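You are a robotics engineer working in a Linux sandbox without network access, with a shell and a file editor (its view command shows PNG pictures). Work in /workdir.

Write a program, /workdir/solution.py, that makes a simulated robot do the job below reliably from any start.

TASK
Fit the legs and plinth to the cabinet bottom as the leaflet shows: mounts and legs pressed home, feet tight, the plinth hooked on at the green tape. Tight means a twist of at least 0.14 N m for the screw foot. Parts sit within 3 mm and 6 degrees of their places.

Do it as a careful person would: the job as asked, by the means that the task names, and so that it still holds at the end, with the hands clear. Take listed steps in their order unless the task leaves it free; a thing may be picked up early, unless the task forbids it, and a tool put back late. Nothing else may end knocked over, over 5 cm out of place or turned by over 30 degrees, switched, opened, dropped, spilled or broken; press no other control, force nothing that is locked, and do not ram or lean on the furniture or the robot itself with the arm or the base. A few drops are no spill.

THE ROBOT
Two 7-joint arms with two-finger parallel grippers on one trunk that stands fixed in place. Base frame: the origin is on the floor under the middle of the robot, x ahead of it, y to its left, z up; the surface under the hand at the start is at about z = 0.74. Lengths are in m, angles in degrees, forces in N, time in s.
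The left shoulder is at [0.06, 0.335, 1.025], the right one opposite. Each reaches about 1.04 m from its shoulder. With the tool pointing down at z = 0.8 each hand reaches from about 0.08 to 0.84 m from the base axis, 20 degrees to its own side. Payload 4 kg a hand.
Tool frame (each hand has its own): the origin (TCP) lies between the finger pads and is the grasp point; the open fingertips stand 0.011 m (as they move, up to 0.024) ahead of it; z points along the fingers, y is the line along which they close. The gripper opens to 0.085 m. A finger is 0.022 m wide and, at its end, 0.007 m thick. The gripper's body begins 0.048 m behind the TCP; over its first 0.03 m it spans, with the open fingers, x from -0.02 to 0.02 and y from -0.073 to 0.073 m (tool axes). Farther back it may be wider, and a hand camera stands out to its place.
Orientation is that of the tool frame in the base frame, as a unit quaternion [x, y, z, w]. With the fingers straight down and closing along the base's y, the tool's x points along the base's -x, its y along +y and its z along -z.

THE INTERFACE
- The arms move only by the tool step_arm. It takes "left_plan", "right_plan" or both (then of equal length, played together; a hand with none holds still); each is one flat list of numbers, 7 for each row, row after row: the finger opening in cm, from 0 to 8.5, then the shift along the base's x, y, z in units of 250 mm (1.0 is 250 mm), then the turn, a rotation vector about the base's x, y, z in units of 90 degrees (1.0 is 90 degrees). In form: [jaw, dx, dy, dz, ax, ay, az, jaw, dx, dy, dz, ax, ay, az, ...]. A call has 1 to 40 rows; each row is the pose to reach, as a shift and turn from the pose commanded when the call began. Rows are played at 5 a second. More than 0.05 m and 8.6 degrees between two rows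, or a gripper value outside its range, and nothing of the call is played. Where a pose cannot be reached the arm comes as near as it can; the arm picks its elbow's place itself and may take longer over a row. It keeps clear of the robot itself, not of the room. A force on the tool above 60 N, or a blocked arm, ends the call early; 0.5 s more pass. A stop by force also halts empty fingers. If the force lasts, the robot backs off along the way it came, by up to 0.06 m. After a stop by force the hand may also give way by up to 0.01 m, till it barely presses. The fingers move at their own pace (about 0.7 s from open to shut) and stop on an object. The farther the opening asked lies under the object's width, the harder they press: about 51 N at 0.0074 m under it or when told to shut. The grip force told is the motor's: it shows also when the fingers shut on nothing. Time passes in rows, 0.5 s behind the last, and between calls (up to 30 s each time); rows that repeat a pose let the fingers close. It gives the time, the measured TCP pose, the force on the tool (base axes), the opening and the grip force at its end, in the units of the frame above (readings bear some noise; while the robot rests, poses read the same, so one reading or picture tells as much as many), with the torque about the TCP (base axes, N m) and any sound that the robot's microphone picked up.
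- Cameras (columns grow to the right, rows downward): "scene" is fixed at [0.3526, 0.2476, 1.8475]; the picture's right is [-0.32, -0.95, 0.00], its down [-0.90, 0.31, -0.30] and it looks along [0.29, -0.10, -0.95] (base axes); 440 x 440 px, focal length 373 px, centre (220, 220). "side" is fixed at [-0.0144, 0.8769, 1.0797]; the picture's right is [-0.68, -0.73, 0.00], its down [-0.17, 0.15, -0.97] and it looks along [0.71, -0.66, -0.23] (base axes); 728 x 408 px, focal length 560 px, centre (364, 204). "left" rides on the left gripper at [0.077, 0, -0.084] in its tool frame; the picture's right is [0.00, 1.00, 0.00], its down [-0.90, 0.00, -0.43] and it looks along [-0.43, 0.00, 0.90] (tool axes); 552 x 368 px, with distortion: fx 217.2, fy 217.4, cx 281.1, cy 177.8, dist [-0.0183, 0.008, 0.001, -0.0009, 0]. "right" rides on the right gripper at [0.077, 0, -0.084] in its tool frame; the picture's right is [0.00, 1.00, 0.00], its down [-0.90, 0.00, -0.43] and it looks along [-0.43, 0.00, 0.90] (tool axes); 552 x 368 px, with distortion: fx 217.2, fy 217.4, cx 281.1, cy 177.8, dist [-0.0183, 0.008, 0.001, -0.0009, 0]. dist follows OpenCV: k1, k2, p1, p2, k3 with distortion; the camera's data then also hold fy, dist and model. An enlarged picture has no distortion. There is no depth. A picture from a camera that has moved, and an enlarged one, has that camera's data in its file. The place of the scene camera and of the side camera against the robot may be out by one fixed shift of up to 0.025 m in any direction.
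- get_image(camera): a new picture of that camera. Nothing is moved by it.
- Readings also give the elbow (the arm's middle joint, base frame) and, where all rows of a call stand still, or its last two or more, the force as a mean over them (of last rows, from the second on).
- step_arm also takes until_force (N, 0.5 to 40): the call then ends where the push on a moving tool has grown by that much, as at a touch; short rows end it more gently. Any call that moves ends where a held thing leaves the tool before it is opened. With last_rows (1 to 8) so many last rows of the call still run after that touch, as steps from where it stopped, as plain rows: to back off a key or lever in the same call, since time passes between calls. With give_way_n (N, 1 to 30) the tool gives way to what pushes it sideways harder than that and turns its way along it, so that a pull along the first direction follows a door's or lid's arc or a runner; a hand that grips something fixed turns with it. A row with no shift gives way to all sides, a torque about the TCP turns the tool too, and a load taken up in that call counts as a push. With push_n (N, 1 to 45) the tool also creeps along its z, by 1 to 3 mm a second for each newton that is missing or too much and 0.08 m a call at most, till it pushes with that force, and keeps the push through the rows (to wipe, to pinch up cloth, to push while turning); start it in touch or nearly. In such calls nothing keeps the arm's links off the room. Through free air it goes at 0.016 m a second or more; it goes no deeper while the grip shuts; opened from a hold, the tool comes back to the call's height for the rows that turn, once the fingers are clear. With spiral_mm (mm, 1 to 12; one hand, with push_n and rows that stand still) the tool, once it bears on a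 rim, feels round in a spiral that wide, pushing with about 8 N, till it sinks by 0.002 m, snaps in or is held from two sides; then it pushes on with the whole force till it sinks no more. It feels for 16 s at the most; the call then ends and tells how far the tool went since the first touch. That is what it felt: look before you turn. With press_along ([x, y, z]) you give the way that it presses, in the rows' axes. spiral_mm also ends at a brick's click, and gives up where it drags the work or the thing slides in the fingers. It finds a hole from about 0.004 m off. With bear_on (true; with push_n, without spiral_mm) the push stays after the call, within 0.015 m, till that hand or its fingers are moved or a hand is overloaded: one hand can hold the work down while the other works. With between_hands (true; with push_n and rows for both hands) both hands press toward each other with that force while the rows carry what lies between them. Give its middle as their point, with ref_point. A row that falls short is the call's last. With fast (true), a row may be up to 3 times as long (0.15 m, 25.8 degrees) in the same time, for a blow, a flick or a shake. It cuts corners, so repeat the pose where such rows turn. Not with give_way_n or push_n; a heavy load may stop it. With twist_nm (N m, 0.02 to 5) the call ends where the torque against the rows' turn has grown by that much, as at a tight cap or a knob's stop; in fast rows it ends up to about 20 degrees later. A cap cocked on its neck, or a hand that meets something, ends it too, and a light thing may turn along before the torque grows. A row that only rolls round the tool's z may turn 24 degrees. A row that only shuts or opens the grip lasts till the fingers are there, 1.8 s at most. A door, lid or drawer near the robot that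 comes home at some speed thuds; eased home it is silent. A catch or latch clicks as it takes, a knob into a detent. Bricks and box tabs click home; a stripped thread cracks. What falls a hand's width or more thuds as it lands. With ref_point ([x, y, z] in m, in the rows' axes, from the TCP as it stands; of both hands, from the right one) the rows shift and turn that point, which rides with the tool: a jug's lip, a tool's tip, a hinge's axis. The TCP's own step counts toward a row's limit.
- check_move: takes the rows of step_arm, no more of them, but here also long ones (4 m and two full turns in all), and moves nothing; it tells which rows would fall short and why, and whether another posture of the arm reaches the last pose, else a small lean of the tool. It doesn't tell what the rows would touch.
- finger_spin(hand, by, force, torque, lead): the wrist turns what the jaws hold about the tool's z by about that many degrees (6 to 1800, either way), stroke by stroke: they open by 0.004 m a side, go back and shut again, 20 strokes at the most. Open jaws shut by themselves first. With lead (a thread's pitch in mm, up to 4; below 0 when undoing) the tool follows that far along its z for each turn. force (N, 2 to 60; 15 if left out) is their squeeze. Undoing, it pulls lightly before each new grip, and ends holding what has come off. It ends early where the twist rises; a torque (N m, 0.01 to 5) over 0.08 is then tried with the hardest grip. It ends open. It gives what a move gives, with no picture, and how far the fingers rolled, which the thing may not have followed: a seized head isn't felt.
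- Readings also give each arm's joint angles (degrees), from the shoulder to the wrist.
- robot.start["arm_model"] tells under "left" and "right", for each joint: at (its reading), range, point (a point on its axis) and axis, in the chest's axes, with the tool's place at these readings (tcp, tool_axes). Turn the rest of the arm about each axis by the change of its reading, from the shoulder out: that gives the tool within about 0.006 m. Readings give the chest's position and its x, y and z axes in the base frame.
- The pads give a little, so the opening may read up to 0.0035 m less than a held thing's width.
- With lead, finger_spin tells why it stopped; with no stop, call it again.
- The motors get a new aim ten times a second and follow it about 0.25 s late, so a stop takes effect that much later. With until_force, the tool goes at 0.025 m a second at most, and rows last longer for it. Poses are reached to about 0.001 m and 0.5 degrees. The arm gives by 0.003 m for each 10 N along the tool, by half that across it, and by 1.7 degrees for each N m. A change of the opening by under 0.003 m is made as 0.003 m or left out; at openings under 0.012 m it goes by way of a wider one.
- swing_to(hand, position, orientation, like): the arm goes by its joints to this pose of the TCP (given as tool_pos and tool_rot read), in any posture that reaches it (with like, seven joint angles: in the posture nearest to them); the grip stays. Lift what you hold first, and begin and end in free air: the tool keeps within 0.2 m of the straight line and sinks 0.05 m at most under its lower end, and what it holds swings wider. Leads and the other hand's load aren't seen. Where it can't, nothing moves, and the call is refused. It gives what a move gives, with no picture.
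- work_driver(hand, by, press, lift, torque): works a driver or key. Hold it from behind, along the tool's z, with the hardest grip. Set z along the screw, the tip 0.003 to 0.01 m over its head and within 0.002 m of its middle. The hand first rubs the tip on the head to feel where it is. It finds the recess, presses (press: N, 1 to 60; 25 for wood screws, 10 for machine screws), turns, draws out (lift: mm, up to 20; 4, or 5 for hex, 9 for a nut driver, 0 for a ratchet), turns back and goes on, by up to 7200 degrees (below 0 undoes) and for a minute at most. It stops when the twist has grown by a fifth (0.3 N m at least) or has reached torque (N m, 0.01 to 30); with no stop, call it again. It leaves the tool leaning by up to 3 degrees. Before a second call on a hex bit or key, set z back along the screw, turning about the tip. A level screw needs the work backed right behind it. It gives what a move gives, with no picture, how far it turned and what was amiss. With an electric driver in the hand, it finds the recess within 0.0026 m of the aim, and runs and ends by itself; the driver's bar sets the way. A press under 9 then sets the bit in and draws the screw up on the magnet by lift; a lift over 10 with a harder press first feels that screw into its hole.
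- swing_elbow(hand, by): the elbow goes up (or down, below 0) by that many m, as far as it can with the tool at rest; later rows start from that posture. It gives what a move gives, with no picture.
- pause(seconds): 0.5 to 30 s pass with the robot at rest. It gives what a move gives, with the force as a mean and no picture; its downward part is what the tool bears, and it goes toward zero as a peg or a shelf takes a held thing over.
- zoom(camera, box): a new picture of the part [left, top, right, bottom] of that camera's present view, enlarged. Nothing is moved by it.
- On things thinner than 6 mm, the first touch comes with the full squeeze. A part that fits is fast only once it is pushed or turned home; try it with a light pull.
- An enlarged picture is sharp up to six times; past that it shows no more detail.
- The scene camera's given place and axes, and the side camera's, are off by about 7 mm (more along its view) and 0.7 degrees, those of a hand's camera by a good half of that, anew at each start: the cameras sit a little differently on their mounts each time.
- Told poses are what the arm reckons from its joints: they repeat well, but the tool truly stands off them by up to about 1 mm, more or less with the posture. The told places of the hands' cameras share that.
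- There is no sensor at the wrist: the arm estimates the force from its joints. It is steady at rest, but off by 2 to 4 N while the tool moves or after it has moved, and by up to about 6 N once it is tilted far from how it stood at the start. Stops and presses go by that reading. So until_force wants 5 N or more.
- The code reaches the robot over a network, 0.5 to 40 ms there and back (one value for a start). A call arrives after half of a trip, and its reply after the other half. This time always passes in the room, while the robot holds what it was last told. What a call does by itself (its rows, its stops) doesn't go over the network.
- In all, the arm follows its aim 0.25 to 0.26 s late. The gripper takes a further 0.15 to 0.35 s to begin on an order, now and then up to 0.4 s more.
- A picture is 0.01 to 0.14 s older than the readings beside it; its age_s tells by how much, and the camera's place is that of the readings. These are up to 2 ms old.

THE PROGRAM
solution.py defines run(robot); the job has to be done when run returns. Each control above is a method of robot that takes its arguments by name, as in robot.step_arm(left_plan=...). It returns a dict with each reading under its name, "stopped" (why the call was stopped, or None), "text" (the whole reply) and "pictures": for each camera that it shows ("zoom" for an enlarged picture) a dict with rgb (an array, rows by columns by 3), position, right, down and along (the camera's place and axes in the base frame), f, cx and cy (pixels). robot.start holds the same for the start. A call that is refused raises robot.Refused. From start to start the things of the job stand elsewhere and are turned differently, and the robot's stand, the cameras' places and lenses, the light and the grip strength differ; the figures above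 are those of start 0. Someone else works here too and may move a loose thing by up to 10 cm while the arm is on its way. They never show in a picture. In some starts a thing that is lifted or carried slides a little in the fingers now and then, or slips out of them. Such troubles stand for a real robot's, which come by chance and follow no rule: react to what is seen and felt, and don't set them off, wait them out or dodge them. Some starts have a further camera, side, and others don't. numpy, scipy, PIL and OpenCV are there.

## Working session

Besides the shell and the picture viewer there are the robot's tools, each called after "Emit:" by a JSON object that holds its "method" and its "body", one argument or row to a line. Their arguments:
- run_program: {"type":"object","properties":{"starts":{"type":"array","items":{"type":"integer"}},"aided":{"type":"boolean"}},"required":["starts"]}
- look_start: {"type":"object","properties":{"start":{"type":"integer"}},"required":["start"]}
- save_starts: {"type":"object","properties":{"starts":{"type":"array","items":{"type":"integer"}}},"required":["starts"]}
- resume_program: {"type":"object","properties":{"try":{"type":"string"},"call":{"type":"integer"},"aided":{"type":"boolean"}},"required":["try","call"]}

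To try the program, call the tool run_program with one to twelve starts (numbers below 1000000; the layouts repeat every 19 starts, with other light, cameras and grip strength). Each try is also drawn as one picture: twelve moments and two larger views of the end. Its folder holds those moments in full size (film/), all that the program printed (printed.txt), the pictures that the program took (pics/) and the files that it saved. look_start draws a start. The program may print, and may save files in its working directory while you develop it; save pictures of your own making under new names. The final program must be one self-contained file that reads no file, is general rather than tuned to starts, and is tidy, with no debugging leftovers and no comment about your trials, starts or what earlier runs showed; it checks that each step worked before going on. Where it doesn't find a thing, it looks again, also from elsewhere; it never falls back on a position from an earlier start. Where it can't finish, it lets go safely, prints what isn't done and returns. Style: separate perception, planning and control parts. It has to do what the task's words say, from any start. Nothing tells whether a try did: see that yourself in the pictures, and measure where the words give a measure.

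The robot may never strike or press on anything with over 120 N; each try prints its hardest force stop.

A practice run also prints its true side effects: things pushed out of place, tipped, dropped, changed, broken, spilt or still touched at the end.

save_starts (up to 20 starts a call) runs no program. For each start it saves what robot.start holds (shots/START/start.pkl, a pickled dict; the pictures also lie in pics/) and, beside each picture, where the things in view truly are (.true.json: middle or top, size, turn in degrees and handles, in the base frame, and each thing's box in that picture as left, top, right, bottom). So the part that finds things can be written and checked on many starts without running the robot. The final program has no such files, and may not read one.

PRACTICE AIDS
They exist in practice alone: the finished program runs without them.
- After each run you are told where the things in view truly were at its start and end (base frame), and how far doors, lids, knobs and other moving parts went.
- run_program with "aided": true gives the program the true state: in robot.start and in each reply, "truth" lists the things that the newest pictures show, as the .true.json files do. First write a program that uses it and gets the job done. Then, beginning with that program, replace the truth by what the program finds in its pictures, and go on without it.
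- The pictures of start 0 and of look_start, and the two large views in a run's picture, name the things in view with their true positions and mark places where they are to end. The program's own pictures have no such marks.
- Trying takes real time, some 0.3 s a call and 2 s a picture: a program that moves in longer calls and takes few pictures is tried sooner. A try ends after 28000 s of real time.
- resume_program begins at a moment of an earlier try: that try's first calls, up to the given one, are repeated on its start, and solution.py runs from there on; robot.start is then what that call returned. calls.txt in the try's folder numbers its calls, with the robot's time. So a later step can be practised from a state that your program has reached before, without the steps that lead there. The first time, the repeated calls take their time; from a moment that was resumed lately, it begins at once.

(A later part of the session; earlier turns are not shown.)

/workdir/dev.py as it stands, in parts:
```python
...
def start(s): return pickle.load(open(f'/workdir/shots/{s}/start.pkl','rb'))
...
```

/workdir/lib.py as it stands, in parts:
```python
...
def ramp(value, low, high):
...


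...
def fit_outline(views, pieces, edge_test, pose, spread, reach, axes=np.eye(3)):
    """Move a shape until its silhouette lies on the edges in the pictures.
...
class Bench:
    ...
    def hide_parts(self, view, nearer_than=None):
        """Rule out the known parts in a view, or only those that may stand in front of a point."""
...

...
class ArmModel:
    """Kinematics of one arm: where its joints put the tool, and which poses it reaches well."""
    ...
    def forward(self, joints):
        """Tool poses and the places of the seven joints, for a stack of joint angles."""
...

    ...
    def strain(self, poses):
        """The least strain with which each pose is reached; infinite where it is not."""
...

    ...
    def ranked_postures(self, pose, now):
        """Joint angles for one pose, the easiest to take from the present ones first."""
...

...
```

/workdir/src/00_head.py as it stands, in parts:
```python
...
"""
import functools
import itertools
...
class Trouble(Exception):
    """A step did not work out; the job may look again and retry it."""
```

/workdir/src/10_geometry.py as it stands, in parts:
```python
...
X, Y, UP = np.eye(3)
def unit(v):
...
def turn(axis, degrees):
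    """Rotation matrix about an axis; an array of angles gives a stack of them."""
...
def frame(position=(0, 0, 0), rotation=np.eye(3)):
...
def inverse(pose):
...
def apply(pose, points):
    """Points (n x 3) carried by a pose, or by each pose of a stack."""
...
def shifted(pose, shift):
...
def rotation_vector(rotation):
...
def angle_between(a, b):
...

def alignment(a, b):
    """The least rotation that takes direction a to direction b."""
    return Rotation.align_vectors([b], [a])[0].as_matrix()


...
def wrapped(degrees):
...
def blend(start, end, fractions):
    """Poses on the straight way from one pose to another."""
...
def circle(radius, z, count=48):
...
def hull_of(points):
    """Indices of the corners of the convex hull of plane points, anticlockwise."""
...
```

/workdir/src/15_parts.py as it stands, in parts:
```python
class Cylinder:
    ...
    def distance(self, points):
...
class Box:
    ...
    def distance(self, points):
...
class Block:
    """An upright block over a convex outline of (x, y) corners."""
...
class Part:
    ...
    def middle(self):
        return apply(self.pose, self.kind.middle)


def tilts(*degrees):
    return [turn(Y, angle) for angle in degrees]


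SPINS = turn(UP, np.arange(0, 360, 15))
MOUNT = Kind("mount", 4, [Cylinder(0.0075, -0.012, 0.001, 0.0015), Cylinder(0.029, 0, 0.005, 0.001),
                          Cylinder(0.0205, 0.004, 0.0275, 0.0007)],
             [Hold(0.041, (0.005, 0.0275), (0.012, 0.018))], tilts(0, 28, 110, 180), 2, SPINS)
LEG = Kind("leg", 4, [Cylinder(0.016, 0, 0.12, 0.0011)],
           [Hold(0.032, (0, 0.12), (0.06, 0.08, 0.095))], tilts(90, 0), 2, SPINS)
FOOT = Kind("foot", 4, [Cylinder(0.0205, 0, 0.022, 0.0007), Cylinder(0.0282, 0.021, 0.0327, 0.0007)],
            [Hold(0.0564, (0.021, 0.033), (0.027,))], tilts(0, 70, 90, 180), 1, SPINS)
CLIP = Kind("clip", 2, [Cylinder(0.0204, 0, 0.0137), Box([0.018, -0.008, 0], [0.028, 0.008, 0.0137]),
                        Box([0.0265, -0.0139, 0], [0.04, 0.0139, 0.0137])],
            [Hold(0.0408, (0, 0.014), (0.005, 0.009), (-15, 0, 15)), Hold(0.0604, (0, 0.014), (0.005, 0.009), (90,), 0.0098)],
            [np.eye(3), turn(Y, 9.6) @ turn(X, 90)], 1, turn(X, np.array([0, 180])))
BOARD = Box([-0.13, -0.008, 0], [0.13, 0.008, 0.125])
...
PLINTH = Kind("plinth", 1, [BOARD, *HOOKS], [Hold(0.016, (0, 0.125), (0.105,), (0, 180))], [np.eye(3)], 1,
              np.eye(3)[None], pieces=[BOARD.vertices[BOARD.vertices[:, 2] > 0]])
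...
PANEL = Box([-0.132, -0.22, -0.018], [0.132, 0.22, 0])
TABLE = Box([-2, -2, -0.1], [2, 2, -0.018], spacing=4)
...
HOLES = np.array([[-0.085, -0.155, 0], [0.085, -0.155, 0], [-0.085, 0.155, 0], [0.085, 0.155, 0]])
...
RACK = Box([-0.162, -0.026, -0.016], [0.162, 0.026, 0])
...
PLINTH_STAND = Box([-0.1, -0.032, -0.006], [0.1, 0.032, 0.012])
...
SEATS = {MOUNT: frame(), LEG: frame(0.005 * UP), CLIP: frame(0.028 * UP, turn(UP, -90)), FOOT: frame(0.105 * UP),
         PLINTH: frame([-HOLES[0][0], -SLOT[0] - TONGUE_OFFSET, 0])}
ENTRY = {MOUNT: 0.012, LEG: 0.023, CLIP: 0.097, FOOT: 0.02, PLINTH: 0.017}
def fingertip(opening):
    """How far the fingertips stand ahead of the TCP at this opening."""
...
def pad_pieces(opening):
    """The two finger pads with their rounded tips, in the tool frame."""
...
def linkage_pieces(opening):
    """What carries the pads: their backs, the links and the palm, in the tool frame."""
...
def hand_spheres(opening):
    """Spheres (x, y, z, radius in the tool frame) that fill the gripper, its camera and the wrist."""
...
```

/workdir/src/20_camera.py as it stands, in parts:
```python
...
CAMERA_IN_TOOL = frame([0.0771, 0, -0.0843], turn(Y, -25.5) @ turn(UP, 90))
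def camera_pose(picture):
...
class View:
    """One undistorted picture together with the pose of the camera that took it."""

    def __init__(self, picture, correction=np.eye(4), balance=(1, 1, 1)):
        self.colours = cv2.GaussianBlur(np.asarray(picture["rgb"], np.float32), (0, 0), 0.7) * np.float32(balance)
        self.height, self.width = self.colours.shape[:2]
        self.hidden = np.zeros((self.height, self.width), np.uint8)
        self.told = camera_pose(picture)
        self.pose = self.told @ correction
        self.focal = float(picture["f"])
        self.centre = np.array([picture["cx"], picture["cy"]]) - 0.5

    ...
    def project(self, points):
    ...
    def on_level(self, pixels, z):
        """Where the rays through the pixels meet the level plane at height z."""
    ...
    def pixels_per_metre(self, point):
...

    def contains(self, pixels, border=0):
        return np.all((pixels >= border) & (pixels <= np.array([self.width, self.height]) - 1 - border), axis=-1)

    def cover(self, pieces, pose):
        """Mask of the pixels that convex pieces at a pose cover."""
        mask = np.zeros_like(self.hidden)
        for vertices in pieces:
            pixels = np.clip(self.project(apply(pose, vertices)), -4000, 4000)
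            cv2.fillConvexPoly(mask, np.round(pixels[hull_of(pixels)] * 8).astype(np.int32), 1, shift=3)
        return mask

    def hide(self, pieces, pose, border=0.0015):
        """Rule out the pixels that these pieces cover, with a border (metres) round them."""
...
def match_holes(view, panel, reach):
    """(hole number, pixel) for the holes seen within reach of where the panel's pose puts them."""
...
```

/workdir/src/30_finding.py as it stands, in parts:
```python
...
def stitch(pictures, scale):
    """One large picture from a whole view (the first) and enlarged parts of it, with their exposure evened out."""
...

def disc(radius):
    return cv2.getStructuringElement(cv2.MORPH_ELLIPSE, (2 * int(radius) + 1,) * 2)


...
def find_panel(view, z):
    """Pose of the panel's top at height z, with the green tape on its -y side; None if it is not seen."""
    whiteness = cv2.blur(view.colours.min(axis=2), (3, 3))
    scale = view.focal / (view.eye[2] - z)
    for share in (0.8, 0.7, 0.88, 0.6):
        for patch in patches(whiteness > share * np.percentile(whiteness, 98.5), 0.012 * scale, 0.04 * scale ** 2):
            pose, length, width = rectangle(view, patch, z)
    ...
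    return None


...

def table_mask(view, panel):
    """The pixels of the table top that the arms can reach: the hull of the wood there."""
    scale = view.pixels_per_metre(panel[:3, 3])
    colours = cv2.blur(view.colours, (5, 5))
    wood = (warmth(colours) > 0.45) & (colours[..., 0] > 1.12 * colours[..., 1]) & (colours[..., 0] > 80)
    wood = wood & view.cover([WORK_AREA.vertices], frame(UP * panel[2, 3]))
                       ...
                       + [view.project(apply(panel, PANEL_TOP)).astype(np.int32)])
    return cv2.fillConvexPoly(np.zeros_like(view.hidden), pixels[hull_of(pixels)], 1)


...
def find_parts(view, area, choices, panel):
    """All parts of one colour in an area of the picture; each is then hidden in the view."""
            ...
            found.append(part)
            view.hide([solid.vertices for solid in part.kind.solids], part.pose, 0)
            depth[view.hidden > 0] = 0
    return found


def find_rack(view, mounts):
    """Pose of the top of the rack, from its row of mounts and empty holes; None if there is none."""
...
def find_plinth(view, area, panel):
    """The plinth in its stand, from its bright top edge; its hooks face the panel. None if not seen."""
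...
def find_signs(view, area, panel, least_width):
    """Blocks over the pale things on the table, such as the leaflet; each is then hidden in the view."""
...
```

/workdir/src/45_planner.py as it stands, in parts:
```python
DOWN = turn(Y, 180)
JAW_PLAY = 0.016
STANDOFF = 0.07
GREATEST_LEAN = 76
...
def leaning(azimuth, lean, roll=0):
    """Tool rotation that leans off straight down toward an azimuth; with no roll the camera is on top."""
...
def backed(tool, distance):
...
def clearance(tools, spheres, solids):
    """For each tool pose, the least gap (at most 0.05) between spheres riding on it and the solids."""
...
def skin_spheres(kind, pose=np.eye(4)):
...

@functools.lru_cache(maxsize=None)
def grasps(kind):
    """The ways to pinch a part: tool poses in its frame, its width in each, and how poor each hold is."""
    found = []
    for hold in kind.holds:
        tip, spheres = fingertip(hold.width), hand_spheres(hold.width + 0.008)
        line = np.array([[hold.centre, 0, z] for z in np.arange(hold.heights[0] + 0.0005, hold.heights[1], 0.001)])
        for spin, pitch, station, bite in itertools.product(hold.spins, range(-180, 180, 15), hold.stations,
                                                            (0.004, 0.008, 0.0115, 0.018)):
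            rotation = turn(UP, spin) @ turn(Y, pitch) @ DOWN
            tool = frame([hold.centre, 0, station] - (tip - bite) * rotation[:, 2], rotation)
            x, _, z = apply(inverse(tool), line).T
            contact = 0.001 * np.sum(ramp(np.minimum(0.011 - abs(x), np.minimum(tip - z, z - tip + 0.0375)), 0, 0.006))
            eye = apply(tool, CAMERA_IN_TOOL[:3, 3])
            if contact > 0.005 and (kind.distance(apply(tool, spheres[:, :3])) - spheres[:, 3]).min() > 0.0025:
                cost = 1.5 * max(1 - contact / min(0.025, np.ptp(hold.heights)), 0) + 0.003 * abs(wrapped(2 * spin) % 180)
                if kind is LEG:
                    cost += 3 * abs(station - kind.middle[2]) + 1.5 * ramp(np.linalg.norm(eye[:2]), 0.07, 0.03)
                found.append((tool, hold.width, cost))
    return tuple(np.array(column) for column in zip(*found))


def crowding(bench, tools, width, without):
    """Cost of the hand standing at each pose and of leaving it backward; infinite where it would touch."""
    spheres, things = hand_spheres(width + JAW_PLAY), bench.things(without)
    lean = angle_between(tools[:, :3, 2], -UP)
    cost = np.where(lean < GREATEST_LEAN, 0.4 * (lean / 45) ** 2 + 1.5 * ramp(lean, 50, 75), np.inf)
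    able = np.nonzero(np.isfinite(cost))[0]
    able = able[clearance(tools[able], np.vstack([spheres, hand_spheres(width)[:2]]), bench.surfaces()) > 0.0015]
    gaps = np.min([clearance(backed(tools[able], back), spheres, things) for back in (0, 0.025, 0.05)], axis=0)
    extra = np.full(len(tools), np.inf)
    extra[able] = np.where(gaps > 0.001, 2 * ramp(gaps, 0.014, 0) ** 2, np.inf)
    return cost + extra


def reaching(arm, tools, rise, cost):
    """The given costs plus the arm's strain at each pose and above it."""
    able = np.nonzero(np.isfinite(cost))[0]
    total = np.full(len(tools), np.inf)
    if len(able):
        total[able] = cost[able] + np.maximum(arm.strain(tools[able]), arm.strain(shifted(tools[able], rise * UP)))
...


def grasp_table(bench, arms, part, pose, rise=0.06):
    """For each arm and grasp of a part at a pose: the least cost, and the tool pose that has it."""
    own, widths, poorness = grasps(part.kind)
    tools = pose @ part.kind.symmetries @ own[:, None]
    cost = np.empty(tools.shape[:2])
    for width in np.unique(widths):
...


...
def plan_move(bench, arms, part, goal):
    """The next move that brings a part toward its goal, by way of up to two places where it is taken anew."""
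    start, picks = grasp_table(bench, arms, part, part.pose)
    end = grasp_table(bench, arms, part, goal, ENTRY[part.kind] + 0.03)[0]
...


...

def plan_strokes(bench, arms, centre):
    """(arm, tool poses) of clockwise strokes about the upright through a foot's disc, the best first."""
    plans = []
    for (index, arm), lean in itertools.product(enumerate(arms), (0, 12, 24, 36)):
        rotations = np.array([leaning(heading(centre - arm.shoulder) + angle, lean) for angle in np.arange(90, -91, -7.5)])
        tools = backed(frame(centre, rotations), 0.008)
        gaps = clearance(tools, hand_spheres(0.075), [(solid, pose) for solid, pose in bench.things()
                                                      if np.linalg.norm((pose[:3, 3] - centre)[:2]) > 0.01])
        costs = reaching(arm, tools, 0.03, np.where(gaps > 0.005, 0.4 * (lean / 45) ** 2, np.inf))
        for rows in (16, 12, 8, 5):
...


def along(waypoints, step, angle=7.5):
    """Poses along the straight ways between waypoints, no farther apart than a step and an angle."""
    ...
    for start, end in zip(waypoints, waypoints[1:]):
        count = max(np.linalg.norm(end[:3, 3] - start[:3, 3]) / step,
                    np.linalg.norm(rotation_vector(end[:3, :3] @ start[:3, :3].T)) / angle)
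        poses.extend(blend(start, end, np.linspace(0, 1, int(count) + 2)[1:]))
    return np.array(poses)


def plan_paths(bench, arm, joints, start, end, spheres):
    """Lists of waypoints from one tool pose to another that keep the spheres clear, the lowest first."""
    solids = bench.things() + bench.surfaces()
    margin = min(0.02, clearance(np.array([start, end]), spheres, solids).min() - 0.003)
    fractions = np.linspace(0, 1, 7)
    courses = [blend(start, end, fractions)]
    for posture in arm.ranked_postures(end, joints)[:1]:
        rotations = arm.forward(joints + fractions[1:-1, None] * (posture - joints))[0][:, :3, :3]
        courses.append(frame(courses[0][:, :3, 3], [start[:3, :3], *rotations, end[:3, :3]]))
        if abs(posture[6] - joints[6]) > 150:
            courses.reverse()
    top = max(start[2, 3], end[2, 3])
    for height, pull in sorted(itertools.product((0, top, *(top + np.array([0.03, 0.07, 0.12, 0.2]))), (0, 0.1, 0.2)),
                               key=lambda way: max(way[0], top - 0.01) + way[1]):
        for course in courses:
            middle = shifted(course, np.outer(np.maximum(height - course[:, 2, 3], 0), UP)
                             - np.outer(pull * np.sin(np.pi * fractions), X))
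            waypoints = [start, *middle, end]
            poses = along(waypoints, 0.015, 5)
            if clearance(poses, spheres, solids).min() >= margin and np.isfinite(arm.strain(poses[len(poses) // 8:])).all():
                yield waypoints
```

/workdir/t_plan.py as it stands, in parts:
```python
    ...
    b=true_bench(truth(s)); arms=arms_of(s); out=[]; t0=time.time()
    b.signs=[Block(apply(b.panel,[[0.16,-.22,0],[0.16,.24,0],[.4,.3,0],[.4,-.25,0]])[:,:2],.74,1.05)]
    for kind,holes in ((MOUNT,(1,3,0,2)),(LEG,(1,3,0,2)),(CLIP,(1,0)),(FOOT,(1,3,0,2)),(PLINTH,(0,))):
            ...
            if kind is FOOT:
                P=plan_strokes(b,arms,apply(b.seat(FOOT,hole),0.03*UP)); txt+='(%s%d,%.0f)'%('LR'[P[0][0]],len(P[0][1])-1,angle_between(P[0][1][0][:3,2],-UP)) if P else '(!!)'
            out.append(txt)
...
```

```bash
cd /workdir && cp -r src src_v0 && python3 - <<'EOF'
import re
def sub(f,a,b,n=1):
    t=open(f).read(); assert a in t,(f,a); open(f,'w').write(t.replace(a,b) if n==0 else t.replace(a,b,n))
# geometry
sub('src/10_geometry.py','def alignment(a, b):','''def offset(a, b):
    """Distance and angle between two poses."""
    return np.linalg.norm(a[:3, 3] - b[:3, 3]), np.linalg.norm(rotation_vector(a[:3, :3] @ b[:3, :3].T))


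def alignment(a, b):''')
sub('src/15_parts.py','SPINS = turn(UP, np.arange(0, 360, 15))','SPINS = turn(UP, np.arange(0, 360, 15))')
sub('src/15_parts.py','''        return apply(self.pose, self.kind.middle)
''','''        return apply(self.pose, self.kind.middle)

    @property
    def vertices(self):
        return apply(self.pose, self.kind.vertices)


@dataclass
class Load:
    """A part in the fingers: its pose in the tool frame, its width there and where it was taken from."""
    kind: Kind
    grasp: np.ndarray
    width: float
    origin: np.ndarray
''')
# camera
sub('src/20_camera.py','''    """One undistorted picture together with the pose of the camera that took it."""

    def __init__(self, picture, correction=np.eye(4), balance=(1, 1, 1)):''','''    """One undistorted picture together with the pose of the camera that took it, as told and as corrected."""

    def __init__(self, picture, told, correction=np.eye(4), balance=(1, 1, 1)):''')
sub('src/20_camera.py','''        self.told = camera_pose(picture)
        self.pose = self.told @ correction
''','''        self.told, self.pose = told, told @ correction
''')
sub('src/20_camera.py','''    def contains(self''','''    def scale_on(self, z):
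        """Pixels per metre in the picture's middle, for things at height z."""
        return self.pixels_per_metre(self.on_level([self.width / 2, self.height / 2], z))

    def over(self, block):
        """Mask of the pixels that show the top of a block."""
        pixels = np.dstack(np.meshgrid(np.arange(0, self.width, 2), np.arange(0, self.height, 2)))
        inside = block.distance(self.on_level(pixels, block.top - 1e-4)) < 0
        return cv2.resize(inside.astype(np.uint8), (self.width, self.height), interpolation=cv2.INTER_NEAREST)

    def contains(self''')
sub('src/20_camera.py','''        for vertices in pieces:
            pixels = np.clip(self.project(apply(pose, vertices)), -4000, 4000)
            cv2.fillConvexPoly(mask, np.round(pixels[hull_of(pixels)] * 8).astype(np.int32), 1, shift=3)
''','''        for points in (apply(pose, vertices) for vertices in pieces):
            points = points[(points - self.eye) @ self.pose[:3, 2] > 0.02]
            if len(points) > 2:
                pixels = np.clip(self.project(points), -20000, 20000)
                cv2.fillConvexPoly(mask, np.round(pixels[hull_of(pixels)] * 8).astype(np.int32), 1, shift=3)
''')
# finding
sub('src/30_finding.py','''def table_mask(view, panel):
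    """The pixels of the table top that the arms can reach: the hull of the wood there."""
    scale = view.pixels_per_metre(panel[:3, 3])
''','''def find_table(view, panel):
    """The part of the table top that the arms can reach: a block round the wood there."""
    scale, top = view.scale_on(panel[2, 3]), panel[2, 3] + PANEL.low[2]
''')
sub('src/30_finding.py','''    return cv2.fillConvexPoly(np.zeros_like(view.hidden), pixels[hull_of(pixels)], 1)
''','''    return Block(view.on_level(pixels, top)[:, :2], 0, top)
''')
sub('src/30_finding.py','view.pixels_per_metre(panel[:3, 3])','view.scale_on(panel[2, 3])',0)
sub('src/30_finding.py','''    scale = view.focal / (view.eye[2] - z)
''','''    scale = view.scale_on(z)
''')
EOF
cat > src/35_bench.py <<'EOF'
class Bench:
    """What is known of the table: the panel, the parts fitted to it, the loose parts and the fixtures."""

    def __init__(self, panel):
        self.panel = panel
        self.fitted = {}
        self.loose = []
        self.signs = []
        self.table = self.rack = self.stand = None

    def seat(self, kind, hole):
        return self.panel @ frame(HOLES[hole]) @ SEATS[kind]

    def record(self, kind, hole, pose=None):
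        """Note a part as being on the panel: on its seat, or at the pose where it was measured."""
        self.fitted[kind, hole] = inverse(self.panel) @ (self.seat(kind, hole) if pose is None else pose)

    def part_at(self, kind, hole):
        return Part(kind, self.panel @ self.fitted[kind, hole])

    def parts(self, without=None, but_hole=None):
        """All known parts, save one loose part or those at one hole."""
        fitted = [self.part_at(kind, hole) for kind, hole in self.fitted if hole != but_hole or kind is PLINTH]
        return [part for part in self.loose if part is not without] + fitted

    def surfaces(self):
        return [(TABLE, self.panel), (PANEL, self.panel)]

    def things(self, without=None, but_hole=None):
        """(solid, pose) of all that stands on the table or the panel, save one loose part or those at one hole."""
        solids = [(solid, part.pose) for part in self.parts(without, but_hole) for solid in part.kind.solids]
        solids += [(solid, pose) for solid, pose in ((RACK, self.rack), (PLINTH_STAND, self.stand)) if pose is not None]
        return solids + [(sign, np.eye(4)) for sign in self.signs]

    def missing(self, kind):
        return kind.count - sum(part.kind is kind for part in self.parts())

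    def survey(self, view):
        """Find the panel and everything loose afresh in a view of the whole table.

        A part that was known and is now seen nowhere is taken to lie hidden where it was.
        """
        panel = find_panel(view, self.panel[2, 3])
        if panel is None:
            raise Trouble("the panel is not seen")
        earlier, self.panel, self.loose = self.loose, panel, []
        self.table = find_table(view, panel)
        area = view.over(self.table)
        hide_parts(view, self.parts())
        self.signs = find_signs(view, area, panel, 0.1)
        plinth = find_plinth(view, area, panel) if self.missing(PLINTH) else None
        if plinth:
            self.loose.append(plinth)
            self.stand = plinth.pose
            view.hide([BOARD.vertices], plinth.pose, 0)
        self.gather(view)
        rack = find_rack(view, [part for part in self.loose if part.kind is MOUNT])
        self.rack = self.rack if rack is None else rack
        self.signs += find_signs(view, area, panel, 0)
        for part in earlier:
            if self.missing(part.kind) and all(np.linalg.norm(part.middle - new.middle) > 0.03 for new in self.loose):
                self.loose.append(part)

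    def gather(self, view):
        """Add the missing small parts that a view shows, trying first the ways in which parts are laid out."""
        area = view.over(self.table)
        view.hidden |= 1 - cv2.erode(area, disc(2))
        for family, ways in itertools.product(((CLIP,), (MOUNT, LEG, FOOT)), ("laid_out", "rests")):
            choices = [(kind, rest) for kind in family if self.missing(kind) for rest in getattr(kind, ways)]
            hidden = view.hidden.copy()
            found = find_parts(view, area, choices, self.panel) if choices else []
            view.hidden = hidden
            for part in sorted(found, key=lambda part: -part.support):
                if self.missing(part.kind):
                    self.loose.append(part)
                    hide_parts(view, [part], 0)

    def sight(self, view, hole):
        """Shift the panel to where a close view shows one hole or what stands in it; False if that is not seen."""
        pieces = [apply(self.fitted[kind, hole], piece) for kind in (MOUNT, LEG, FOOT) if (kind, hole) in self.fitted
                  for piece in kind.pieces]
        if pieces:
            clips = [self.part_at(CLIP, hole)] if (CLIP, hole) in self.fitted else []
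            hide_parts(view, self.parts(but_hole=hole) + clips)
            fit = fit_outline([view], pieces, grey_edge, self.panel, [0.005, 0.005, 0, 0, 0, 0], 0.008)
            seen = fit.pose if fit.support > 0.6 and fit.seen > 0.2 else None
        else:
            pixel = dict(match_holes(view, self.panel, 0.02)).get(hole)
            seen = None if pixel is None else shifted(
                self.panel, view.on_level(pixel, self.panel[2, 3]) - apply(self.panel, HOLES[hole]))
        if seen is not None:
            self.panel = seen
        return seen is not None
EOF
python3 - <<'EOF'
def sub(f,a,b,n=1):
    t=open(f).read(); assert a in t,(f,a); open(f,'w').write(t.replace(a,b) if n==0 else t.replace(a,b,n))
F='/workdir/src/30_finding.py'
sub(F,'''def disc(radius):''','''def hide_parts(view, parts, border=0.002):
    for part in parts:
        view.hide([solid.vertices for solid in part.kind.solids], part.pose, border)


def disc(radius):''')
sub(F,'''            view.hide([solid.vertices for solid in part.kind.solids], part.pose, 0)
            depth''','''            hide_parts(view, [part], 0)
            depth''')
F='/workdir/src/45_planner.py'
t=open(F).read()
a=t.index('@functools.lru_cache'); b=t.index('def reaching(')
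t=t[:a]+'''@functools.lru_cache(maxsize=None)
def grasps(kind):
    """The ways to pinch a part: tool poses in its frame, its width in each, and how poor each hold is."""
    found = []
    for hold in kind.holds:
        tip, spheres = fingertip(hold.width), hand_spheres(hold.width + min(JAW_PLAYS))
        line = np.array([[hold.centre, 0, z] for z in np.arange(hold.heights[0] + 0.0005, hold.heights[1], 0.001)])
        bites = (0.004, 0.008, 0.0115, 0.018) + ((0.0015,) if kind is LEG else ())
        for spin, pitch, station, bite in itertools.product(hold.spins, range(-180, 180, 15), hold.stations, bites):
            rotation = turn(UP, spin) @ turn(Y, pitch) @ DOWN
            tool = frame([hold.centre, 0, station] - (tip - bite) * rotation[:, 2], rotation)
            x, _, z = apply(inverse(tool), line).T
            contact = 0.001 * np.sum(ramp(np.minimum(0.011 - abs(x), np.minimum(tip - z, z - tip + 0.0375)), 0, 0.006))
            eye = apply(tool, CAMERA_IN_TOOL[:3, 3])
            if contact > 0.004 and (kind.distance(apply(tool, spheres[:, :3])) - spheres[:, 3]).min() > 0.0025:
                cost = 1.5 * max(1 - contact / min(0.025, np.ptp(hold.heights)), 0) + 0.003 * abs(wrapped(2 * spin) % 180)
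                if kind is LEG:
                    cost += 3 * abs(station - kind.middle[2]) + 1.5 * ramp(np.linalg.norm(eye[:2]), 0.07, 0.03)
                found.append((tool, hold.width, cost + 2 * (bite < 0.002)))
    return tuple(np.array(column) for column in zip(*found))


def jaw_play(bench, tools, width):
    """For each pose, how much wider than a part the fingers can open over the table and panel; 0 if not at all."""
    play = np.zeros(len(tools))
    for amount in sorted(JAW_PLAYS):
        spheres = np.vstack([hand_spheres(width + amount), hand_spheres(width)[:2]])
        play[clearance(tools, spheres, bench.surfaces()) > 0.1 * amount] = amount
    return play


def crowding(bench, tools, width, without):
    """Cost of the hand standing at each pose and of leaving it backward; infinite where it would touch."""
    lean = angle_between(tools[:, :3, 2], -UP)
    able = np.nonzero(lean < GREATEST_LEAN)[0]
    play = jaw_play(bench, tools[able], width)
    able, play = able[play > 0], play[play > 0]
    spheres, things = hand_spheres(width + max(JAW_PLAYS)), bench.things(without)
    gaps = np.min([clearance(backed(tools[able], back), spheres, things) for back in (0, 0.025, 0.05)], axis=0)
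    cost = np.full(len(tools), np.inf)
    cost[able] = np.where(gaps > 0.001, 2 * ramp(gaps, 0.014, 0) ** 2 + 0.7 * (play < max(JAW_PLAYS)), np.inf)
    return cost + 0.4 * (lean / 45) ** 2 + 1.5 * ramp(lean, 50, 75)


'''+t[b:]
t=t.replace('JAW_PLAY = 0.016','JAW_PLAYS = (0.016, 0.008)')
t=t.replace('''def grasp_table(bench, arms, part, pose, rise=0.06):
    """For each arm and grasp of a part at a pose: the least cost, and the tool pose that has it."""
    own, widths, poorness = grasps(part.kind)
    tools = pose @ part.kind.symmetries @ own[:, None]
''','''def grasp_table(bench, arms, part, pose, rise=0.06, fine=False):
    """For each arm and grasp of a part at a pose: the least cost, and the tool pose that has it."""
    own, widths, poorness = grasps(part.kind)
    spins = frame(rotation=turn(UP, np.arange(0, 360, 5))) if fine and part.kind.round else part.kind.symmetries
    tools = pose @ spins @ own[:, None]
''')
t=t.replace('start, picks = grasp_table(bench, arms, part, part.pose)','start, picks = grasp_table(bench, arms, part, part.pose, fine=True)')
a=t.index('def plan_paths(')
t=t[:a]+'''def plan_paths(bench, arm, joints, start, end, spheres):
    """Lists of waypoints from one tool pose to another that keep the spheres clear, the lowest first."""
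    solids = bench.things() + bench.surfaces()
    ends = np.array([start, end])
    end_gaps = clearance(ends, spheres, solids) - 0.003
    fractions = np.linspace(0, 1, 7)
    courses = [blend(start, end, fractions)]
    for posture in arm.ranked_postures(end, joints)[:1]:
        rotations = arm.forward(joints + fractions[1:-1, None] * (posture - joints))[0][:, :3, :3]
        courses.append(frame(courses[0][:, :3, 3], [start[:3, :3], *rotations, end[:3, :3]]))
        if abs(posture[6] - joints[6]) > 150:
            courses.reverse()
    top = max(start[2, 3], end[2, 3])
    for height, pull in sorted(itertools.product((0, top, *(top + np.array([0.03, 0.07, 0.12, 0.2]))), (0, 0.1, 0.2)),
                               key=lambda way: max(way[0], top - 0.01) + way[1]):
        for course in courses:
            middle = shifted(course, np.outer(np.maximum(height - course[:, 2, 3], 0), UP)
                             - np.outer(pull * np.sin(np.pi * fractions), X))
            poses = along([start, *middle, end], 0.015, 5)
            away = np.linalg.norm(poses[:, None, :3, 3] - ends[:, :3, 3], axis=2)
            margin = np.minimum(0.025, (end_gaps + 0.15 * away).min(axis=1))
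            if np.all(clearance(poses, spheres, solids) >= margin) and np.isfinite(arm.strain(poses[away[:, 0] > 0.05])).all():
                yield [*middle, end]


def plan_aloft(arm, pose):
    """A pose turned like the given one, high over the near table edge, where the arm can change its posture."""
    y = np.clip(pose[1, 3] * arm.outward, 0.1, 0.6) * arm.outward
    poses = frame([[x, y, z] for x in (0.4, 0.48, 0.56) for z in (1.06, 1.12)], pose[:3, :3])
    return poses[arm.strain(poses).argmin()]
'''
t=t.replace('''def plan_strokes(bench, arms, centre):
    """(arm, tool poses) of clockwise strokes about the upright through a foot's disc, the best first."""
    plans = []
''','''def plan_hover(bench, arm, load, tool, target, hole):
    """A pose near above the tool pose from which the camera sees the target points past the fingers and the load."""
    entry = ENTRY[load.kind]
    tools = shifted(tool, [[x, y, entry + z] for x, y, _ in [(0, 0, 0), *circle(0.03, 0, 8), *circle(0.055, 0, 8)]
                           for z in (0.03, 0.055)])
    eye, marks = CAMERA_IN_TOOL[:3, 3], apply(inverse(tools), target)
    rays = eye + np.linspace(0.15, 0.95, 40)[:, None, None, None] * (marks - eye)
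    fingers = hand_spheres(load.width)
    fingers = fingers[fingers[:, 0] < 0.03]
    gaps = np.minimum((np.linalg.norm(rays[..., None, :] - fingers[:, :3], axis=-1) - fingers[:, 3]).min(axis=-1),
                      load.kind.distance(apply(inverse(load.grasp), rays)))
    for solid, pose in bench.things(but_hole=hole):
        gaps = np.minimum(gaps, solid.distance(apply(inverse(pose) @ tools, rays)))
    local = apply(inverse(CAMERA_IN_TOOL), marks)
    shown = (gaps.min(axis=0) > 0.003) & np.all(abs(local[..., :2]) < local[..., 2:] * [1.1, 0.72], axis=-1)
    cost = 6 * (1 - shown.mean(axis=1)) + 5 * np.linalg.norm(tools[:, :3, 3] - tool[:3, 3], axis=1)
    spheres = np.vstack([hand_spheres(load.width), skin_spheres(load.kind, load.grasp)])
    cost += 4 * ramp(clearance(tools, spheres, bench.things() + bench.surfaces()), 0.02, 0.005) ** 2
    return tools[(cost + np.minimum(arm.strain(tools), 20)).argmin()]


def plan_press(bench, arms, hole, top, opening):
    """(arm, tool pose) in which the fingertips rest on a point from above."""
    rotations = np.array([leaning(azimuth, lean, roll) for azimuth in range(-60, 61, 20)
                          for lean in (0, 10, 20, 30, 40) for roll in (0, 180)])
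    tips = np.array([[x, 0, fingertip(opening) - 0.0049] for x in (-0.006, 0.006)]) @ np.swapaxes(rotations, 1, 2)
    lowest = np.where(abs(tips[:, :1, 2] - tips[:, 1:, 2]) < 1e-4, tips.mean(axis=1), tips[np.arange(len(tips)), tips[..., 2].argmin(axis=1)])
    tools = frame(top - lowest + 0.0049 * UP, rotations)
    gaps = clearance(tools, hand_spheres(opening), bench.things(but_hole=hole))
    cost = np.where(gaps > 0.005, (angle_between(tools[:, :3, 2], -UP) / 30) ** 2, np.inf)
    costs = np.array([reaching(arm, tools, 0.04, cost) for arm in arms])
    if not np.isfinite(costs.min()):
        raise Trouble("the part cannot be reached to press it home")
    arm, index = np.unravel_index(costs.argmin(), costs.shape)
    return arm, tools[index]


def plan_strokes(bench, arms, hole):
    """(arm, tool poses) of clockwise strokes about the upright through the disc of a foot, the best first."""
    plans, centre = [], apply(bench.part_at(FOOT, hole).pose, FOOT.holds[0].stations[0] * UP)
''')
t=t.replace('''        gaps = clearance(tools, hand_spheres(0.075), [(solid, pose) for solid, pose in bench.things()
                                                      if np.linalg.norm((pose[:3, 3] - centre)[:2]) > 0.01])
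''','''        gaps = clearance(tools, hand_spheres(0.075), bench.things(but_hole=hole))
''')
t=t.replace('''        count = max(np.linalg.norm(end[:3, 3] - start[:3, 3]) / step,
                    np.linalg.norm(rotation_vector(end[:3, :3] @ start[:3, :3].T)) / angle)
        poses.extend(blend(start, end, np.linspace(0, 1, int(count) + 2)[1:]))
    return np.array(poses)''','''        count = np.max(np.divide(offset(start, end), (step, angle)))
        if count > 1e-6 or end is waypoints[-1]:
            poses.extend(blend(start, end, np.linspace(0, 1, int(count) + 2)[1:]))
    return np.array(poses)''').replace('def along(waypoints, step, angle=7.5)','def along(waypoints, step, angle=7)')
open(F,'w').write(t)
EOF
cat > src/60_control.py <<'EOF'
# ======================================================================================
# Control
# ======================================================================================

WIDE_OPEN = 0.085
SQUEEZE = 0.010


class Camera:
    """One camera with its calibration; it takes enlarged pictures, which have no distortion."""

    def __init__(self, robot, name):
        self.robot, self.name, self.first = robot, name, robot.start["pictures"][name]
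        self.size = np.array(np.shape(self.first["rgb"])[1::-1], float)
        self.correction, self.balance = np.eye(4), np.ones(3)

    def picture(self, middle, magnification):
        half = self.size / 2 / magnification
        middle = np.clip(middle, half, self.size - half)
        return self.robot.zoom(camera=self.name, box=np.concatenate([middle - half, middle + half]).tolist())["pictures"]["zoom"]

    def close_up(self, told, points, margin):
        """A view that shows the points with a margin (metres) round them."""
        local = apply(inverse(told @ self.correction), points)
        depth = np.maximum(local[:, 2:], 0.03)
        low, high = (np.clip(self.first["f"] * (local[:, :2] + side * margin) / depth + [self.first["cx"], self.first["cy"]],
                             0, self.size) for side in (-1, 1))
        low, high = low.min(axis=0), high.max(axis=0)
        picture = self.picture((low + high) / 2, np.clip(np.min(self.size / (high - low + 1)), 1, 6))
        return View(picture, told, self.correction, self.balance)

    def overview(self):
        """All that a fixed camera sees, at twice its resolution."""
        tiles = [self.picture(self.size * corner, 2) for corner in itertools.product((0.25, 0.75), repeat=2)]
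        return View(stitch([self.picture(self.size / 2, 1), *tiles], 2), camera_pose(self.first), self.correction, self.balance)


class Hand:
    """One arm with its gripper and camera."""

    def __init__(self, robot, name, readings):
        self.robot, self.name, self.readings = robot, name, readings
        chest = frame(readings["chest position"], np.array(readings["chest axes"]).T)
        self.arm = ArmModel(robot.start["arm_model"][name], chest)
        self.camera = Camera(robot, name)
        self.home = frame([0.25, 0.68 * self.arm.outward, 1.08], leaning(50 * self.arm.outward, 0))
        self.jaw, self.load = WIDE_OPEN, None

    def _read(self, key):
        return np.array(self.readings[f"{self.name}_{key}"], float)

    @property
    def pose(self):
        return frame(self._read("tool_pos"), Rotation.from_quat(self._read("tool_rot")).as_matrix())

    @property
    def joints(self):
        return self._read("joint angles")

    @property
    def width(self):
        return float(self._read("width"))

    def holds(self):
        return self.load is not None and abs(self.width - self.load.width) < SQUEEZE / 2

    def spheres(self):
        spheres = hand_spheres(max(self.width, self.jaw))
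        return spheres if self.load is None else np.vstack([spheres, skin_spheres(self.load.kind, self.load.grasp)])

    def view(self, points, margin=0.015):
        """A close view of some points, in which the gripper is ruled out."""
        view = self.camera.close_up(self.pose @ CAMERA_IN_TOOL, points, margin)
        view.hide(pad_pieces(self.width) + linkage_pieces(self.width), self.pose, 0.001)
        return view

    def _call(self, tool, **arguments):
        try:
            reply = getattr(self.robot, tool)(**arguments)
        except self.robot.Refused as refusal:
            raise Trouble(f"{tool} was refused: {refusal}") from None
        self.readings.update(reply)
        return reply

    def _plan(self, poses):
        """The rows that lead through the poses from where the tool is."""
        spins = rotation_vector(poses[:, :3, :3] @ self.pose[:3, :3].T)
        for row in range(1, len(spins)):
            spins[row] = min(spins[row], spins[row] - 360 * unit(spins[row]), key=lambda s: np.linalg.norm(s - spins[row - 1]))
        rows = np.column_stack([np.full(len(poses), 100 * self.jaw), (poses[:, :3, 3] - self.pose[:3, 3]) / 0.25, spins / 90])
        return {f"{self.name}_plan": rows.ravel().tolist()}

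    def play(self, poses, **options):
        reply = self._call("step_arm", **self._plan(np.asarray(poses)), **options)
        if self.load and not self.holds():
            raise Trouble(f"the {self.load.kind.name} slipped out of the fingers")
        return reply

    def open_to(self, opening):
        self.jaw, self.load = min(opening, WIDE_OPEN), None
        self.play([self.pose])

    def grip(self, width):
        """Shut the fingers hard on a thing of this width, and check that they found it."""
        self.open_to(width - SQUEEZE)
        if abs(self.width - width) > 0.004:
            raise Trouble("the fingers did not find the part")

    def move(self, *waypoints, step=0.035):
        """Go through free air on straight ways."""
        poses = along([self.pose, *waypoints], step)
        for first in range(0, len(poses), 16):
            rows = poses[first:first + 16]
            stopped = self.play(rows)["stopped"]
            if not stopped and not self.is_at(rows[-1]):
                stopped = self.play(along([self.pose, rows[-1]], step)[:16])["stopped"]
            if stopped or not self.is_at(rows[-1]):
                raise Trouble(f"the {self.name} hand did not arrive: {stopped or 'out of reach'}")

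    def is_at(self, pose):
        return np.all(np.less(offset(self.pose, pose), (0.003, 2)))

    def feel(self, pose, force=8, step=0.005):
        """Go straight to a pose unless something is touched; returns how far short of it the tool stands."""
        self.play(along([self.pose, pose], step, 3)[:40], until_force=force)
        return offset(self.pose, pose)[0]

    def press(self, force, spiral=4):
        """Feel downward for an opening and push into it; returns whether something snapped home."""
        reply = self.play([self.pose] * 5, push_n=force, spiral_mm=spiral, press_along=[0, 0, -1])
        return "heard: snap" in reply["text"]

    def can_follow(self, waypoints):
        poses = along([self.pose, *waypoints], 0.02, 5)
        poses = poses[np.unique(np.linspace(0, len(poses) - 1, 40).round().astype(int))]
        return f"{self.name} hand would fall short" not in self._call("check_move", **self._plan(poses))

    def swing(self, pose, like):
        """Go by the joints to a pose, in the posture nearest to the given joint angles."""
        reply = self._call("swing_to", hand=self.name, position=pose[:3, 3].tolist(), like=like.tolist(),
                           orientation=Rotation.from_matrix(pose[:3, :3]).as_quat().tolist())
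        if reply["stopped"]:
            raise Trouble(f"the {self.name} arm was stopped: {reply['stopped']}")

    def _glide(self, bench, end, onward=()):
        """Take the first clear path to a pose from which the arm can also go onward; False if there is none."""
        for path in itertools.islice(plan_paths(bench, self.arm, self.joints, self.pose, end, self.spheres()), 4):
            if self.can_follow([*path, *onward]):
                self.move(*path)
                return True
        return False

    def travel(self, bench, end, onward=()):
        """Go to a pose clear of all that is known, changing the arm's posture aloft if need be."""
        if self._glide(bench, end, onward):
            return
        if self._glide(bench, plan_aloft(self.arm, self.pose)):
            for posture in self.arm.ranked_postures(end, self.joints):
                with contextlib.suppress(Trouble):
                    self.swing(plan_aloft(self.arm, end), posture)
                if self._glide(bench, end, onward):
                    return
        raise Trouble(f"the {self.name} hand finds no way")

    def park(self, bench=None):
        """Get out of the scene camera's view and the other hand's way."""
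        if self.is_at(self.home):
            return
        if bench is None:
            self.swing(self.home, self.arm.ranked_postures(self.home, self.joints)[0])
        else:
            self.travel(bench, self.home)
EOF
sed -i 's/^import functools/import contextlib\nimport functools/' src/00_head.py; python3 build.py && sed -i 's/P=plan_strokes(b,arms,apply(b.seat(FOOT,hole),0.03\*UP))/P=plan_strokes(b,arms,hole)/; s/\[\[0.16,-.22,0\],\[0.16,.24,0\],\[.4,.3,0\],\[.4,-.25,0\]\]/[[0.18,-.2,0],[0.18,.2,0],[.4,.2,0],[.4,-.2,0]]/' t_plan.py && python3 t_plan.py 0 5 16 18
```

```text
1495 lines
mount 20 0.0
leg 304 0.0
clip 712 0.1
foot 96 0.0
plinth 46 0.0
0 m1:L0.6/15 m3:L0.4/0 m0:L0.4/0 m2:L0.8/17 l1:L0.2/15 l3:L1.2/45 l0:L2.9/33 l2:L3.4/20>L1.0/45 c1:L1.9/45 c0:L2.9/45 f1:R0.2/15(R16,36) f3:L0.1/15(L16,12) f0:R0.0/0(R16,0) f2:R0.4/30(L16,0) p0:R0.0/0 10s
5 m1:L0.6/15 m3:L0.4/0 m0:L0.4/0 m2:L0.6/15 l1:L2.3/31 l3:L1.0/45 l0:L2.8/33 l2:L4.9/29>L1.0/45 c1:L2.4/45 c0:R6.9/30>L1.9/45 f1:R0.1/15(R16,36) f3:R1.0/45(L16,12) f0:R0.0/0(R16,0) f2:R0.4/30(L16,0) p0:R0.0/0 9s
16 m1:L0.6/13 m3:L0.4/0 m0:L0.4/0 m2:L1.7/30 l1:L1.0/45 l3:L1.1/45 l0:L3.1/15>L1.0/45 l2:L7.0/35>L1.0/45 c1:R3.5/30 c0:L3.0/45 f1:R0.1/15(L16,36) f3:L0.1/15(L16,12) f0:R0.1/15(R16,0) f2:R1.6/45(L16,0) p0:R0.0/0 14s
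18 m1:L0.6/15 m3:L0.4/0 m0:L0.4/0 m2:!! l1:L1.0/45 l3:L2.1/30 l0:L0.0/0 l2:L1.0/45 c1:L2.5/30 c0:L2.6/30 f1:L0.1/15(L16,24) f3:R1.5/45(L16,12) f0:R0.0/0(R16,0) f2:R0.4/30(L16,0) p0:R0.0/0 6s
```

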